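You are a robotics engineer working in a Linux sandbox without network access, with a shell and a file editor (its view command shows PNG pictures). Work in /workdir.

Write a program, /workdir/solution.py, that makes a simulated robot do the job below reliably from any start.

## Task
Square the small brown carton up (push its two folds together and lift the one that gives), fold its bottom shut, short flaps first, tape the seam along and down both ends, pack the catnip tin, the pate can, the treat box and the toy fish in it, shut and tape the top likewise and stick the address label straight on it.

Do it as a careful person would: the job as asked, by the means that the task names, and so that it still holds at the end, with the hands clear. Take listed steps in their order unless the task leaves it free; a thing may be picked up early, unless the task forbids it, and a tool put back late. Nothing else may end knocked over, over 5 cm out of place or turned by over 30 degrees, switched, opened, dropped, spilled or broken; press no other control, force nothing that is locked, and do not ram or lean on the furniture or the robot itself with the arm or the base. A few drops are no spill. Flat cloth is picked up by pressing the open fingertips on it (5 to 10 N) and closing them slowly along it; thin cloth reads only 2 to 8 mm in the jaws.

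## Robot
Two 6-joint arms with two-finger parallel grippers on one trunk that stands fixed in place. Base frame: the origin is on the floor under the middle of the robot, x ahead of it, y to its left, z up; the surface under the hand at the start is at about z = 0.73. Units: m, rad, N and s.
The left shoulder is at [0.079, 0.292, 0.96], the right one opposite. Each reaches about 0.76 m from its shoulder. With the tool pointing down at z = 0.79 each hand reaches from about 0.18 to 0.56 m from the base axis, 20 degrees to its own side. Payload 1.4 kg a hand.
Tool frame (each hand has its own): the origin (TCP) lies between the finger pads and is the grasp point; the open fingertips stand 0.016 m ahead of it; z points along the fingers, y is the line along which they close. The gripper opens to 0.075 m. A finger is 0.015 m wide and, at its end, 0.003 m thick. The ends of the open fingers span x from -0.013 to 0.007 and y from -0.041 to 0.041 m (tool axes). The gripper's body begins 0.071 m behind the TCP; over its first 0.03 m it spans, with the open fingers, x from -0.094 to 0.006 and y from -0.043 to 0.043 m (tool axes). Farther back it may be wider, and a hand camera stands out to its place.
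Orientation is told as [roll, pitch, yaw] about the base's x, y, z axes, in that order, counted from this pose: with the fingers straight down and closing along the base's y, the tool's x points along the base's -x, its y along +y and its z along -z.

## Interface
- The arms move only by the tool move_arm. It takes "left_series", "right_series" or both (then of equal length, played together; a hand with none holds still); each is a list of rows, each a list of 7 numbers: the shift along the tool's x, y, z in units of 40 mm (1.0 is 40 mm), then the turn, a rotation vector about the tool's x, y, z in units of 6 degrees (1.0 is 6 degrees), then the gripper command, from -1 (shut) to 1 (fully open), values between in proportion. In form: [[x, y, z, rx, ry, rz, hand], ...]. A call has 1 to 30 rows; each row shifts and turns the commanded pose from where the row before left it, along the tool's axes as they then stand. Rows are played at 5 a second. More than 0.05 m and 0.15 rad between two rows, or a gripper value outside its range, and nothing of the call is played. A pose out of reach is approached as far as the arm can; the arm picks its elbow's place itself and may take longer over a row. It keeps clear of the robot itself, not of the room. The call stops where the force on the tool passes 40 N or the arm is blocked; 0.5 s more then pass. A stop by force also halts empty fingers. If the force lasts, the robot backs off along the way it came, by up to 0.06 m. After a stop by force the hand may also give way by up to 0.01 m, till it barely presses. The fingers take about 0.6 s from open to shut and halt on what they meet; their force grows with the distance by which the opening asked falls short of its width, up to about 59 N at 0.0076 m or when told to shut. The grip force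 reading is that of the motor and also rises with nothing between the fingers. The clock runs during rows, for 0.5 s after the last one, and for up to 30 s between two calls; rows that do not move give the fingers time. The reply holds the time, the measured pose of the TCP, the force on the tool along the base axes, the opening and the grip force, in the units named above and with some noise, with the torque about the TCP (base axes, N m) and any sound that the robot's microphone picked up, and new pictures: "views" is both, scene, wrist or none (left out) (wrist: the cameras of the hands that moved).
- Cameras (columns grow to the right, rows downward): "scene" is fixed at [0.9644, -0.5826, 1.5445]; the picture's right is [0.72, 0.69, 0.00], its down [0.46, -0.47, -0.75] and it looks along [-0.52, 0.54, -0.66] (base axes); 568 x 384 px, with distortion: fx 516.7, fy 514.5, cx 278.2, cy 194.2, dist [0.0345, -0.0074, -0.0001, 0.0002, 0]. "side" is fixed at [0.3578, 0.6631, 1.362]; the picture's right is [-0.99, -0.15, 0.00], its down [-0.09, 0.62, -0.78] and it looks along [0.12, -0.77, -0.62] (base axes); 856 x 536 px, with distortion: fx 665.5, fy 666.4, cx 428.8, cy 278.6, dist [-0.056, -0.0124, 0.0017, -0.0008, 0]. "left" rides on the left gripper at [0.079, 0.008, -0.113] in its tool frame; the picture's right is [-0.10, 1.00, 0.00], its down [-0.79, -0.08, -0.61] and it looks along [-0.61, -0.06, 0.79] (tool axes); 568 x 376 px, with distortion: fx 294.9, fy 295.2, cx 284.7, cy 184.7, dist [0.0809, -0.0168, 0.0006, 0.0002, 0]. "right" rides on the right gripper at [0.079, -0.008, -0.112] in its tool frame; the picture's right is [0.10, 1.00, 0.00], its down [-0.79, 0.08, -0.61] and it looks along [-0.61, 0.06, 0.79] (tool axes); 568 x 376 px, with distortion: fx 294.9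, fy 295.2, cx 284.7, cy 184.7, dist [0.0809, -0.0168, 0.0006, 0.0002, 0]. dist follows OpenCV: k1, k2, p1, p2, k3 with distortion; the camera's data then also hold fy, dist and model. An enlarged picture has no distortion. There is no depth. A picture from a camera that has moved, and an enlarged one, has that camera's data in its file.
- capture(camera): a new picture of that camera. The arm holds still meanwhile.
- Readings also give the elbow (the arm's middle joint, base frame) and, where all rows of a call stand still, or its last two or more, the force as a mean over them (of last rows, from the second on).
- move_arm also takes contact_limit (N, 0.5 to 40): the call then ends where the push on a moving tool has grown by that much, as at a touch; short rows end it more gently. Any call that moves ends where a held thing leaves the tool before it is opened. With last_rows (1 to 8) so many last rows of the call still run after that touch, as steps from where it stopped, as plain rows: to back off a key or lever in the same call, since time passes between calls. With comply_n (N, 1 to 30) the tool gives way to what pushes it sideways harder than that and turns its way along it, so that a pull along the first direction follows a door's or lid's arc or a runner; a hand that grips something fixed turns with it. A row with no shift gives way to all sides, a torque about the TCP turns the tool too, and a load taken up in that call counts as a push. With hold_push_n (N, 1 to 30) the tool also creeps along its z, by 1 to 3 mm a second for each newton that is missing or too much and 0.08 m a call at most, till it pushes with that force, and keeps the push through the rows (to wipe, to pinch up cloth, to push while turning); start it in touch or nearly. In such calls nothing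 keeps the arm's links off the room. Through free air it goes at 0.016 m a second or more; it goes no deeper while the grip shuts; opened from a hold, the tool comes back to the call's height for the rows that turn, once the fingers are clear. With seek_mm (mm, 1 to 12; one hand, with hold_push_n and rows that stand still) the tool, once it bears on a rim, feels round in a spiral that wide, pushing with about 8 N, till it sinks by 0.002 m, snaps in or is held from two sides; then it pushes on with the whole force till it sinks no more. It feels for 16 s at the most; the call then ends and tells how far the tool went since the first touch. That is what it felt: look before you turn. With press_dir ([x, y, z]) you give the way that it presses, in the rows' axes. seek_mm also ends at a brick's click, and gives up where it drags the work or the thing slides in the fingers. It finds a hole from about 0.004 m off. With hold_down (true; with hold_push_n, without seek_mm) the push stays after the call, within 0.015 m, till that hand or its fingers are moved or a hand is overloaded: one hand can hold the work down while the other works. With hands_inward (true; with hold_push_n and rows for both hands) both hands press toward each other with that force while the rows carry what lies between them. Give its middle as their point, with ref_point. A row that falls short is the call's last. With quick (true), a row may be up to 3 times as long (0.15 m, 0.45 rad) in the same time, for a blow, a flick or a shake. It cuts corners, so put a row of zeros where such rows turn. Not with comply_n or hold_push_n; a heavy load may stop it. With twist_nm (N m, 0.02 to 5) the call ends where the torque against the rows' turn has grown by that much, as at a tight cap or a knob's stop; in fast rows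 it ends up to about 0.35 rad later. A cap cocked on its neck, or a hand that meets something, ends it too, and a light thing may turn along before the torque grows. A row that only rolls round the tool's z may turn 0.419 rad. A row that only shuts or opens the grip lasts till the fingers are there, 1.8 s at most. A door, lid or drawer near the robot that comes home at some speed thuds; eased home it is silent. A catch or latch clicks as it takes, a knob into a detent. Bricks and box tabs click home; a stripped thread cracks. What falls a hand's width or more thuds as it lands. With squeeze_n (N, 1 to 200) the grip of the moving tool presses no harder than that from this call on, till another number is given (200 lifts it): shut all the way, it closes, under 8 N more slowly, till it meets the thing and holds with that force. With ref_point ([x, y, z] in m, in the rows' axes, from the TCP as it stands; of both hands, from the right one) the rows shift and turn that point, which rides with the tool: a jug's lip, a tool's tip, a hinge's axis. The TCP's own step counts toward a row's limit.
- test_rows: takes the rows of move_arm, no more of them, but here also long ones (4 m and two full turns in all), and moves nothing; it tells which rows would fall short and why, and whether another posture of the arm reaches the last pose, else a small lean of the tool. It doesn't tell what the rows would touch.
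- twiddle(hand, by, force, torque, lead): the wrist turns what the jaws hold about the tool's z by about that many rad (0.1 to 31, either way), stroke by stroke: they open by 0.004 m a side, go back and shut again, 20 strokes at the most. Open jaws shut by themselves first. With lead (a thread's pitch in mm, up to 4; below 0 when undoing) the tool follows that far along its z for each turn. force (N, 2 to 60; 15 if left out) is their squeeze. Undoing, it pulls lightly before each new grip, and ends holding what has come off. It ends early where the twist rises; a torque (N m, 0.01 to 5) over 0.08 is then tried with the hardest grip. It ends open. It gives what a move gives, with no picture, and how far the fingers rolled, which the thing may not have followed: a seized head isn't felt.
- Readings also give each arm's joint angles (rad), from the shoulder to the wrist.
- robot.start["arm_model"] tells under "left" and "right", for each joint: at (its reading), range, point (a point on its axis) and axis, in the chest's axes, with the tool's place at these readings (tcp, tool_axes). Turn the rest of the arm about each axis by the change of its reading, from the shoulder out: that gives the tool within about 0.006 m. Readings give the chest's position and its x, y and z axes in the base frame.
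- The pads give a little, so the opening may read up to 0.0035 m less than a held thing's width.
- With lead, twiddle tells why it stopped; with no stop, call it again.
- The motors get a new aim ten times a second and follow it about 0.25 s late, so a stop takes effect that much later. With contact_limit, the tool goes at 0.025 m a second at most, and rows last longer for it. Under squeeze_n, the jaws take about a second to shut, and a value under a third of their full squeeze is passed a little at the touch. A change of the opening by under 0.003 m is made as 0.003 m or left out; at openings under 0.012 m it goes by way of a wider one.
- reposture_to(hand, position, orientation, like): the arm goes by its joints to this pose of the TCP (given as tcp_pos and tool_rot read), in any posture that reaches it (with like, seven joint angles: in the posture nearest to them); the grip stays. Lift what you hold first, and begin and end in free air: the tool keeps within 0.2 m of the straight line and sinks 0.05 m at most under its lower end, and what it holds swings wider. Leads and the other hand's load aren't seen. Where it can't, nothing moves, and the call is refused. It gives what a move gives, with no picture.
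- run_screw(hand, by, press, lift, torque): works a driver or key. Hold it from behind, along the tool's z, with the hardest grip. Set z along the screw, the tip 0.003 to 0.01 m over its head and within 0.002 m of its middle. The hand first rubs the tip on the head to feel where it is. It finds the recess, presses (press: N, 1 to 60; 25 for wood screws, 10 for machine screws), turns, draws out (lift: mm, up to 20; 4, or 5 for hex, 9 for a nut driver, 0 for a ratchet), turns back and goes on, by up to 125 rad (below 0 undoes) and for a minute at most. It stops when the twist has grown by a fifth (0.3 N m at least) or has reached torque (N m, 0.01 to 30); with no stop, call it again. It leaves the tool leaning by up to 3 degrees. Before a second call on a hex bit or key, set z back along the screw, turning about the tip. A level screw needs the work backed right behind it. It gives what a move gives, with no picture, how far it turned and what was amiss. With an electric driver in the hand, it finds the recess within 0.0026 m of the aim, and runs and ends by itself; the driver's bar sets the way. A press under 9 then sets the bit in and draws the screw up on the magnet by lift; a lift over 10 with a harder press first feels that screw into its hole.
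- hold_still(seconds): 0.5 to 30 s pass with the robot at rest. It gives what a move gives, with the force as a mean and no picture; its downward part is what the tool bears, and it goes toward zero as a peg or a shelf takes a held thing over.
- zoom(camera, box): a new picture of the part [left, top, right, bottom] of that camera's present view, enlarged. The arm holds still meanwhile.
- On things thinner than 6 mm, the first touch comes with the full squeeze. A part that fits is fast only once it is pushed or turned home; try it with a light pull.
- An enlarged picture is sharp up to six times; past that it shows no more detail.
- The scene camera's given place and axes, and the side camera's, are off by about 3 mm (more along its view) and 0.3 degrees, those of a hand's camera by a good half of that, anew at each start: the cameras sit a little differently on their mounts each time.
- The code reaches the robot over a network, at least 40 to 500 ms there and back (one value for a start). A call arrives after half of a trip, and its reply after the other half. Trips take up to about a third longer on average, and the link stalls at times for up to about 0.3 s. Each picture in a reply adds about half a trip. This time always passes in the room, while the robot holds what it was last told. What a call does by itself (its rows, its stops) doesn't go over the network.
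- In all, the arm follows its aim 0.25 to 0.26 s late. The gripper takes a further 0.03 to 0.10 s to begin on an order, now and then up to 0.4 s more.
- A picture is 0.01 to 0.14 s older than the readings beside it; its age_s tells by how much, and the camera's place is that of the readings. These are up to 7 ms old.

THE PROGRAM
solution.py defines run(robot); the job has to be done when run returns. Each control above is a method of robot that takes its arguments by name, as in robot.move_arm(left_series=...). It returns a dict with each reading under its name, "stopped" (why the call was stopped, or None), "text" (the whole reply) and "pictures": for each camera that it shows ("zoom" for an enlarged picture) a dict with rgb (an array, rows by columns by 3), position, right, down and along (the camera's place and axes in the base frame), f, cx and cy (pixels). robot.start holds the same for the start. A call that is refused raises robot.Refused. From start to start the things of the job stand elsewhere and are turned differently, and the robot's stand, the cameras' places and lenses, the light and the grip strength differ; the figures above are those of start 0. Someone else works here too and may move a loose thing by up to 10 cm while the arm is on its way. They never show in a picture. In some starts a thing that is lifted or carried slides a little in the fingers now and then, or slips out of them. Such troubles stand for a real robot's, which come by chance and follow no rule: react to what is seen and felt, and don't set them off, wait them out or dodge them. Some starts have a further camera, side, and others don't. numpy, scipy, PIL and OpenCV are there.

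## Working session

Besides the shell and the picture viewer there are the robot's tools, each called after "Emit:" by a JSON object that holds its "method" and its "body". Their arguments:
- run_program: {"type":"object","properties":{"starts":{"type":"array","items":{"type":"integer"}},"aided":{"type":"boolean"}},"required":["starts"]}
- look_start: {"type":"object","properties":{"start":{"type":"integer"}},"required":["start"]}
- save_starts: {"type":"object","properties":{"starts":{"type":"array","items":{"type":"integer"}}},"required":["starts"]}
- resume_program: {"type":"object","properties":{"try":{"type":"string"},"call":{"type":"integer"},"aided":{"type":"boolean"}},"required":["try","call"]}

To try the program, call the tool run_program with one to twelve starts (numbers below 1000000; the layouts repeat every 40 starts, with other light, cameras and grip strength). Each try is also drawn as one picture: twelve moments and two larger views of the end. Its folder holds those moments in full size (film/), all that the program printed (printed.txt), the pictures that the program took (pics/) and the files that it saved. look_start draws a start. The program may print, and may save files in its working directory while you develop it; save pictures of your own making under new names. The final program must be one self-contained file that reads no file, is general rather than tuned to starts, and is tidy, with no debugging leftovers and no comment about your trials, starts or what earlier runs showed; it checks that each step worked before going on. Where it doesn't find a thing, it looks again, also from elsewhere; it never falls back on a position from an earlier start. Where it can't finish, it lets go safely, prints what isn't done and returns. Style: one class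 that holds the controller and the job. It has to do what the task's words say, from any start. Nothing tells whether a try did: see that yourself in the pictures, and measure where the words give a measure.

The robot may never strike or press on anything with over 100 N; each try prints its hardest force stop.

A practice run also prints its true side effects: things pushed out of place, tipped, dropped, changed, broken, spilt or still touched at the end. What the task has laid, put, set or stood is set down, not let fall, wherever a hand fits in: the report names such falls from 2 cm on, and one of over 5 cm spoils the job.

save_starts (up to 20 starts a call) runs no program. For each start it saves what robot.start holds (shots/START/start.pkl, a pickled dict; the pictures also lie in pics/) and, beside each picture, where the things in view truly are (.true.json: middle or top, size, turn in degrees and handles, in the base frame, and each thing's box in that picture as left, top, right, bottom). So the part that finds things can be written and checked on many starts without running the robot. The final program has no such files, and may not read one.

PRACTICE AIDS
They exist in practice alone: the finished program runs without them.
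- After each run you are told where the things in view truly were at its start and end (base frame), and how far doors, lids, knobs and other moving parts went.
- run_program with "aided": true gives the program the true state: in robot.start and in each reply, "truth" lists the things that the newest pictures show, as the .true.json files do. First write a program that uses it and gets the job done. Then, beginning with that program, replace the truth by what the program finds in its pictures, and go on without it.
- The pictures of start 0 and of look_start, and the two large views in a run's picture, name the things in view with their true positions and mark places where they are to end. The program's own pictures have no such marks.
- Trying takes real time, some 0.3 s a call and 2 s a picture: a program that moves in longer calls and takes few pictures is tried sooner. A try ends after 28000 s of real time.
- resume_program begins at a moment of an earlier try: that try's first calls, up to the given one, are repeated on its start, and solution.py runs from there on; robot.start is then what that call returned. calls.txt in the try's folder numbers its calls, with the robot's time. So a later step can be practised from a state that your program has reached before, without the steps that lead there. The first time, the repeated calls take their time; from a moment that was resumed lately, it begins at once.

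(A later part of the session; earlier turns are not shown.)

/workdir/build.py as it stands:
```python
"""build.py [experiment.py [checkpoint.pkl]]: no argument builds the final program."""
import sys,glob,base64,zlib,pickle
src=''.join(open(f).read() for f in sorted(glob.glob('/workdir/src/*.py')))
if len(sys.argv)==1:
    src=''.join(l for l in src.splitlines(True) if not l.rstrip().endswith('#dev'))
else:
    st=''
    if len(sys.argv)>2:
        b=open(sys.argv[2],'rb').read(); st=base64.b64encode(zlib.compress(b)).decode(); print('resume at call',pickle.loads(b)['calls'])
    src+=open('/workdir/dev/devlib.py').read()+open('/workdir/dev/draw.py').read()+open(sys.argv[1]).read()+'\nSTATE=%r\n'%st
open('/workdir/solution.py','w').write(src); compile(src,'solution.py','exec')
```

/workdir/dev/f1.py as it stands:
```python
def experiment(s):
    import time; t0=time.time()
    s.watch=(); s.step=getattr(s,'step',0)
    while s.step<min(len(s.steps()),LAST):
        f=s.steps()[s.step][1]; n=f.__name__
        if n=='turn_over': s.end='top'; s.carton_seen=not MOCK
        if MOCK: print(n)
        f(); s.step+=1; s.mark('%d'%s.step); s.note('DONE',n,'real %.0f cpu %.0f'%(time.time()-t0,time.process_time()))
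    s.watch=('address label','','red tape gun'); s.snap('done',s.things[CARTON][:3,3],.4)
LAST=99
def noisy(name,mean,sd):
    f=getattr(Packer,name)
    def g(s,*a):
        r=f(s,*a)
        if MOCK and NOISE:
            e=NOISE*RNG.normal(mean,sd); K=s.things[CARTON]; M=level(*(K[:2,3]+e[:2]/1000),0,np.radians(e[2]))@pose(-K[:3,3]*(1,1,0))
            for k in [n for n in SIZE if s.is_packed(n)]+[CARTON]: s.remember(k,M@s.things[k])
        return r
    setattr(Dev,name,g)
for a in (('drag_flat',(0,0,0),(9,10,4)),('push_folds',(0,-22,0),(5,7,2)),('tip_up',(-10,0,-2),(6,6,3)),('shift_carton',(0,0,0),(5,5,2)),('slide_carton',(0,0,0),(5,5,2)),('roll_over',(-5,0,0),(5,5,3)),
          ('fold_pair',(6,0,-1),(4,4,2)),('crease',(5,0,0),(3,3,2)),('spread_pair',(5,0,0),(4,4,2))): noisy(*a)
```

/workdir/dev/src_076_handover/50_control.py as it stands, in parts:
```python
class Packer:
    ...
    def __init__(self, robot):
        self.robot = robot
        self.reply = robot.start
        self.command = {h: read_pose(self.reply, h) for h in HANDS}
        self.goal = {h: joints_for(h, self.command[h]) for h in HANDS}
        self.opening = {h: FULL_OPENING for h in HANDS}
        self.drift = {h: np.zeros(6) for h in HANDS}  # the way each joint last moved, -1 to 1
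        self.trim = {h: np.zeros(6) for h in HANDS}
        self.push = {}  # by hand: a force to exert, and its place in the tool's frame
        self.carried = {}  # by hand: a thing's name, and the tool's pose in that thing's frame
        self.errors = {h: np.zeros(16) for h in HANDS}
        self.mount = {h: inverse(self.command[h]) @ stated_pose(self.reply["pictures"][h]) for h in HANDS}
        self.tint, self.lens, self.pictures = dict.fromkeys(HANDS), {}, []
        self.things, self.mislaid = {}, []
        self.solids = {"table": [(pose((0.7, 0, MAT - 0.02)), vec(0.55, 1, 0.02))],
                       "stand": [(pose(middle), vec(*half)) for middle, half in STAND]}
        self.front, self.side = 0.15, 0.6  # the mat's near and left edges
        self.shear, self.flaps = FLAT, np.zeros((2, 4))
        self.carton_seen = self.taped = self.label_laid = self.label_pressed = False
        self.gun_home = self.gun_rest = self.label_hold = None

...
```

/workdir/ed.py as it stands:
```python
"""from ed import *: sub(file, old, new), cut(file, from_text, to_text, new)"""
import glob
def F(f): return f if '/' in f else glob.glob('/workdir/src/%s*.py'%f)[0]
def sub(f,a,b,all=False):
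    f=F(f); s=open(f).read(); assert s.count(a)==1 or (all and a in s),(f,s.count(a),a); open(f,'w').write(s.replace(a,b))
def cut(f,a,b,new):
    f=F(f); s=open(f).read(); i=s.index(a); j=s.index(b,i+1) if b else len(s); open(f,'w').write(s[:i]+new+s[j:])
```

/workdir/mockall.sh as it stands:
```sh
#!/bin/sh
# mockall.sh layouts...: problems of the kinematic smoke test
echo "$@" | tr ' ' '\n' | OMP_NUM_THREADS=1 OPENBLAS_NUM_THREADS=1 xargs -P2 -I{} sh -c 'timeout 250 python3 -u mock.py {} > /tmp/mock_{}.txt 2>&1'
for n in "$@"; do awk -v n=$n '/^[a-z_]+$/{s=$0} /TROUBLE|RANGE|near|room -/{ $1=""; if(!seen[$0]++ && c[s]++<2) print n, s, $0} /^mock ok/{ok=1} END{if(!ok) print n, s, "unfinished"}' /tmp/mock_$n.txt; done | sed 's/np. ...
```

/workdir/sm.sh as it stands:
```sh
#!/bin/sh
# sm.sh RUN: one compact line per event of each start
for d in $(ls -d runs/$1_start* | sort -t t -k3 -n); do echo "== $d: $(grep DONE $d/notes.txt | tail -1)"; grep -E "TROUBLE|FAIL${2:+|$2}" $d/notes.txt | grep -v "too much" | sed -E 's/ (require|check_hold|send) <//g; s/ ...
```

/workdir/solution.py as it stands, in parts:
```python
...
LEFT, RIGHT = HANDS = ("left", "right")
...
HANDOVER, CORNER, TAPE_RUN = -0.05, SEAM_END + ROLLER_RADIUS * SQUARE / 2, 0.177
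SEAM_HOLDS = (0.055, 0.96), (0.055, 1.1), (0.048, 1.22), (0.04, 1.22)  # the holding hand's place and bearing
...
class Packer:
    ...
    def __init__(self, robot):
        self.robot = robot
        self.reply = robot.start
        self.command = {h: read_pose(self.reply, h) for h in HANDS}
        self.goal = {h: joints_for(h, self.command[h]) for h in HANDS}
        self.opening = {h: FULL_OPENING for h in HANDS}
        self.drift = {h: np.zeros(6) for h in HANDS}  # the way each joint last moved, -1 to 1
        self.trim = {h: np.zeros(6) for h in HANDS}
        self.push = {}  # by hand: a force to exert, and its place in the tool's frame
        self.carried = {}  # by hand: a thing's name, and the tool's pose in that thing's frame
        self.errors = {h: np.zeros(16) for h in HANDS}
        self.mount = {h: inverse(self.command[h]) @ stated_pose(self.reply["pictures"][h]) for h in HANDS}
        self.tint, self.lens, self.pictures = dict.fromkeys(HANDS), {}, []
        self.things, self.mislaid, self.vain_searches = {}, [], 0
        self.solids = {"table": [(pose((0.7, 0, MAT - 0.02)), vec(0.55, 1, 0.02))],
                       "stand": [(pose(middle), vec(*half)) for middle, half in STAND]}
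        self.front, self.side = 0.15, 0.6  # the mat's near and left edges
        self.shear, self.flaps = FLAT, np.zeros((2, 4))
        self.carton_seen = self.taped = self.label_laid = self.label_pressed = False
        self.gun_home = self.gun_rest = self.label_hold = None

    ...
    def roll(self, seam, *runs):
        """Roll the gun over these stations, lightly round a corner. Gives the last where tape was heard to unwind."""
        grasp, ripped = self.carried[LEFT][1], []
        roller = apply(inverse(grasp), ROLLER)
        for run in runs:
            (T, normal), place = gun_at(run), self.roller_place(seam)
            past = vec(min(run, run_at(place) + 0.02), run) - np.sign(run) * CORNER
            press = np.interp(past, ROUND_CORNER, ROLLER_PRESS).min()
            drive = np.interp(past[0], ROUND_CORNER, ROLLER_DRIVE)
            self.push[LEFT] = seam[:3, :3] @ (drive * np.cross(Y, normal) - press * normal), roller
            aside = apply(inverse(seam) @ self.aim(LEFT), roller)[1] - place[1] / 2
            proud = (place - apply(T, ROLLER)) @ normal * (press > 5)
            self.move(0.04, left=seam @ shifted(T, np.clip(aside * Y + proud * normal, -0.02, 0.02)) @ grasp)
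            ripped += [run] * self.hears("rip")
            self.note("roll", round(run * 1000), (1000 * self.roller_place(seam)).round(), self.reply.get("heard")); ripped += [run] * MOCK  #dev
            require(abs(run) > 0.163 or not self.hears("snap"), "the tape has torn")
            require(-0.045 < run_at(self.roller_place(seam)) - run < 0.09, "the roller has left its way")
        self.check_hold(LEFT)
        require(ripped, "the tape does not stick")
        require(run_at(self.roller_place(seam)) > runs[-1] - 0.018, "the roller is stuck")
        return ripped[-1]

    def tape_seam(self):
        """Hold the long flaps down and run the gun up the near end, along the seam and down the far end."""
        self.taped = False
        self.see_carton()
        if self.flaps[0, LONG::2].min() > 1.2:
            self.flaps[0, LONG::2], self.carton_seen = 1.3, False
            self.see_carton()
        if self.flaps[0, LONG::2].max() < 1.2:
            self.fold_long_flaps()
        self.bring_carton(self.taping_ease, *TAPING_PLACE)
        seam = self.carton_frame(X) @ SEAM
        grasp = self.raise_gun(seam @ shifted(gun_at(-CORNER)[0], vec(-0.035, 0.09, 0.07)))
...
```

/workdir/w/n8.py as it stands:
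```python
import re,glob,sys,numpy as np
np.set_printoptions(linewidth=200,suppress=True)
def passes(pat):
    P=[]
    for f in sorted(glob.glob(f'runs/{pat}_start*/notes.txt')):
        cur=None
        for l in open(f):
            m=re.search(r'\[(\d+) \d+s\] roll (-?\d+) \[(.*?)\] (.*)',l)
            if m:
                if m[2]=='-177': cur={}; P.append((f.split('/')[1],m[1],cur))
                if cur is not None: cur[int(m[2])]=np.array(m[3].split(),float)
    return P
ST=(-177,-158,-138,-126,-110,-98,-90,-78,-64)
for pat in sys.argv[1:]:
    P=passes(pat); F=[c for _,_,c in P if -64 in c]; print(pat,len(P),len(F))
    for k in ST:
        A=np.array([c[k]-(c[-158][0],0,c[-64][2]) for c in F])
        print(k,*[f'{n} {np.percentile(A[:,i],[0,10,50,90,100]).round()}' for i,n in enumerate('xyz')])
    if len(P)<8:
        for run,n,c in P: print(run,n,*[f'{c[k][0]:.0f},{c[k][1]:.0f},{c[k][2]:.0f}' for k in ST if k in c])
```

```bash
cd /workdir && cp dev/final_079.py solution.py; sh sm.sh 083 "pick tape|laid to|snap" 130; ./r w/n8.py 083
```

```text
== runs/083_start98: [802 2160s] DONE stick_label real 3322 cpu 158
276 pick tape 0.83 [0.06, 0, 1.1, 0.95] [0, -0.06, 1.3, 0.95]
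304 the roller is stuck roll < tape_seam
310 TEXT heard: snap
334 pick tape 1 [0.05, 0, 1.22, 0.95] [0, -0.06, 1.3, 0.95]
381 TEXT heard: snap
381 cut 0.67 snap
383 laid to 0.1579 True
683 pick tape 0.83 [0.06, 0, 1.1, 0.95] [0, -0.06, 1.3, 0.95]
727 TEXT heard: snap
727 cut 0.67 snap
729 laid to 0.177 True
== runs/083_start101: [1079 2454s] DONE stick_label real 3632 cpu 200
52 the catnip tin is not in the hand travel < reach < put_down < set_aside
118 the treat box is not in the hand stay < settle < reach < put_down < set_aside
368 the carton is not where it was tape_seam
408 pick tape 0.83 [0.06, 0, 1.1, 0.95] [0, -0.06, 1.3, 0.95]
434 the roller is stuck roll < tape_seam
440 TEXT heard: snap
465 pick tape 0.83 [0.06, 0, 1.1, 0.95] [0, -0.06, 1.3, 0.95]
492 the roller is stuck roll < tape_seam
497 TEXT heard: snap
585 pick tape 0.83 [0.06, 0, 1.1, 0.95] [0, -0.06, 1.3, 0.95]
629 TEXT heard: snap
629 cut 0.67 snap
631 laid to 0.177 True
958 pick tape 0.83 [0.06, 0, 1.1, 0.95] [0, -0.06, 1.3, 0.95]
1001 TEXT heard: snap
1001 cut 0.67 snap
1003 laid to 0.177 True
== runs/083_start120: [284 672s] DONE fold_long_flaps real 887 cpu 71
60 the pate can is not where it was pick_up < set_aside
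71 the treat box is not in the hand move < pick_up < set_aside
298 pick tape 0.83 [0.06, 0, 1.1, 0.95] [0, -0.06, 1.3, 0.95]
327 the roller is stuck roll < tape_seam
333 TEXT heard: snap
399 pick tape 0.87 [0.06, 0, 1.1, 0.95] [0, -0.06, 1.3, 0.95]
428 the roller is stuck roll < tape_seam
433 TEXT heard: snap
470 pick tape 0.83 [0.06, 0, 1.1, 0.95] [0, -0.06, 1.3, 0.95]
514 the tape does not stick roll < tape_seam
519 TEXT heard: snap
542 pick tape 0.86 [0.06, 0, 1.1, 0.95] [0, -0.06, 1.3, 0.95]
569 the roller is stuck roll < tape_seam
574 TEXT heard: snap
609 pick tape 0.83 [0.06, 0, 1.1, 0.95] [0, -0.06, 1.3, 0.95]
638 the roller is stuck roll < tape_seam
644 TEXT heard: snap
670 pick tape 0.83 [0.06, 0, 1.1, 0.95] [0, -0.06, 1.3, 0.95]
695 the roller is stuck roll < tape_seam
700 TEXT heard: snap
740 pick tape 0.83 [0.06, 0, 1.1, 0.95] [0, -0.06, 1.3, 0.95]
769 the roller is stuck roll < tape_seam
== runs/083_start124: [851 2251s] DONE stick_label real 3273 cpu 172
103 the catnip tin is not in the hand travel < reach < put_down < set_aside
352 pick tape 0.85 [0.05, 0, 1.22, 0.95] [0, -0.06, 1.3, 0.95]
399 TEXT heard: snap
399 cut 0.67 snap
401 laid to 0.177 True
729 pick tape 0.67 [0.05, 0, 1.22, 0.95] [0, -0.06, 1.3, 0.95]
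774 TEXT heard: snap
774 cut 0.67 snap
776 laid to 0.177 True
083 16 16
-177 x [-35. -30. -22.  -1.   0.] y [-2. -0.  1.  4.  6.] z [-74. -68. -61. -58. -53.]
-158 x [0. 0. 0. 0. 0.] y [-2. -2.  1.  2.  4.] z [-54. -50. -44. -39. -38.]
-138 x [ 0.  1.  6.  9. 12.] y [-7. -7. -4. -0.  1.] z [-30. -28. -10.  -4.  -3.]
-126 x [-30. -27. -20.   6.   7.] y [-11.  -8.  -2.  -0.   0.] z [-9. -8. -2. -0.  1.]
-110 x [-18. -17. -10.  21.  22.] y [-2. -1.  0.  2.  2.] z [-1. -0.  5.  8. 10.]
-98 x [-10.  -9.  -3.  30.  33.] y [1. 2. 5. 6. 6.] z [-1. -1. -1. -0.  0.]
-90 x [-8. -6. -0. 36. 37.] y [-2. -1.  0.  2.  3.] z [-1. -0.  0.  0.  1.]
-78 x [-6. -4.  2. 42. 45.] y [-2. -1. -0.  1.  1.] z [0. 0. 0. 0. 1.]
-64 x [-5. -0.  9. 55. 56.] y [-2. -1.  0.  0.  1.] z [0. 0. 0. 0. 0.]
```

```bash
cd /workdir
python3 - <<'E'
from ed import *
sub('80','''        """Roll the gun over these stations. Gives the last where tape was heard to unwind.

        The roller goes lightly round a corner, and presses harder on the near wall if earlier passes have failed.
        """
''','''        """Roll the gun over these stations, lightly round a corner. Gives the last where tape was heard to unwind."""
''')
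sub('80','''            firmer = 1 + 0.13 * min(self.passes - 1, 2) * (run < -CORNER)
            self.push[LEFT] = seam[:3, :3] @ (drive * np.cross(Y, normal) - firmer * press * normal), roller
''','''            self.push[LEFT] = seam[:3, :3] @ (drive * np.cross(Y, normal) - press * normal), roller
''')
sub('80','''        self.passes += 1
''','')
sub('80','''        self.taped, self.passes = False, 0
''','''        self.taped = False
''')
sub('50','''        self.things, self.mislaid = {}, []
        self.vain_searches = self.passes = 0
''','''        self.things, self.mislaid, self.vain_searches = {}, [], 0
''')
E
python3 build.py dev/f1.py; NOISE=1 sh mockall.sh 4 21 | grep -v "travel left\|stick_label"; grep -h "mock ok" /tmp/mock_4.txt /tmp/mock_21.txt
python3 build.py; diff dev/final_079.py solution.py; awk 'length>120' solution.py; grep -n "self.note\|self.snap\|self.err(\|MOCK\|open(\|#dev" solution.py; cp solution.py dev/final_084.py; rm -rf dev/src_084; cp -r src dev/src_084; ls -d runs/*_start1[34]? | sed 's/.*start//' | sort -nu | tr '\n' ' '
```

```text
mock ok 612 calls 1421 s
mock ok 579 calls 1328 s
102a103
> SEAM_HOLDS = (0.055, 0.96), (0.055, 1.1), (0.048, 1.22), (0.04, 1.22)  # the holding hand's place and bearing
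2278,2279c2279,2280
<         on_seam = FULL_OPENING, arms[:3], ((0.055, 0.04), (0,), (0.8, 0.96, 1.1, 1.22), (0.8, 0.95))
<         beside_it = 0.04, arms[2:], ((0, 0.03, -0.03), (-0.06,), (1.3, 1.57, 1.05), (0.8, 0.95, 0.6))
---
>         on_seam = [(along, 0, bearing, tilt) for along, bearing in SEAM_HOLDS for tilt in (0.8, 0.95)]
>         beside_it = itertools.product((0, 0.03, -0.03), (-0.06,), (1.3, 1.57, 1.05), (0.8, 0.95, 0.6))
2281c2282
<         for opening, passing, choices in (on_seam, beside_it):
---
>         for opening, passing, choices in ((FULL_OPENING, arms[:3], on_seam), (0.04, arms[2:], beside_it)):
2283,2286c2284,2287
<             rating, picks = self.best(
<                 lambda floor, *p: self.ease(RIGHT, hovering(seam @ press_pose(*p), 0.02), boxes, passing, floor),
<                 *choices, enough=0.8)
<             ease, holds = min(ease, rating), holds + [picks]
---
>             rating, (hold,) = self.best(
>                 lambda floor, hold: self.ease(RIGHT, hovering(seam @ press_pose(*hold), 0.02), boxes, passing, floor),
>                 choices, enough=0.78)
>             ease, holds = min(ease, rating), holds + [hold]
130 131 132 133 135 141 146 
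```

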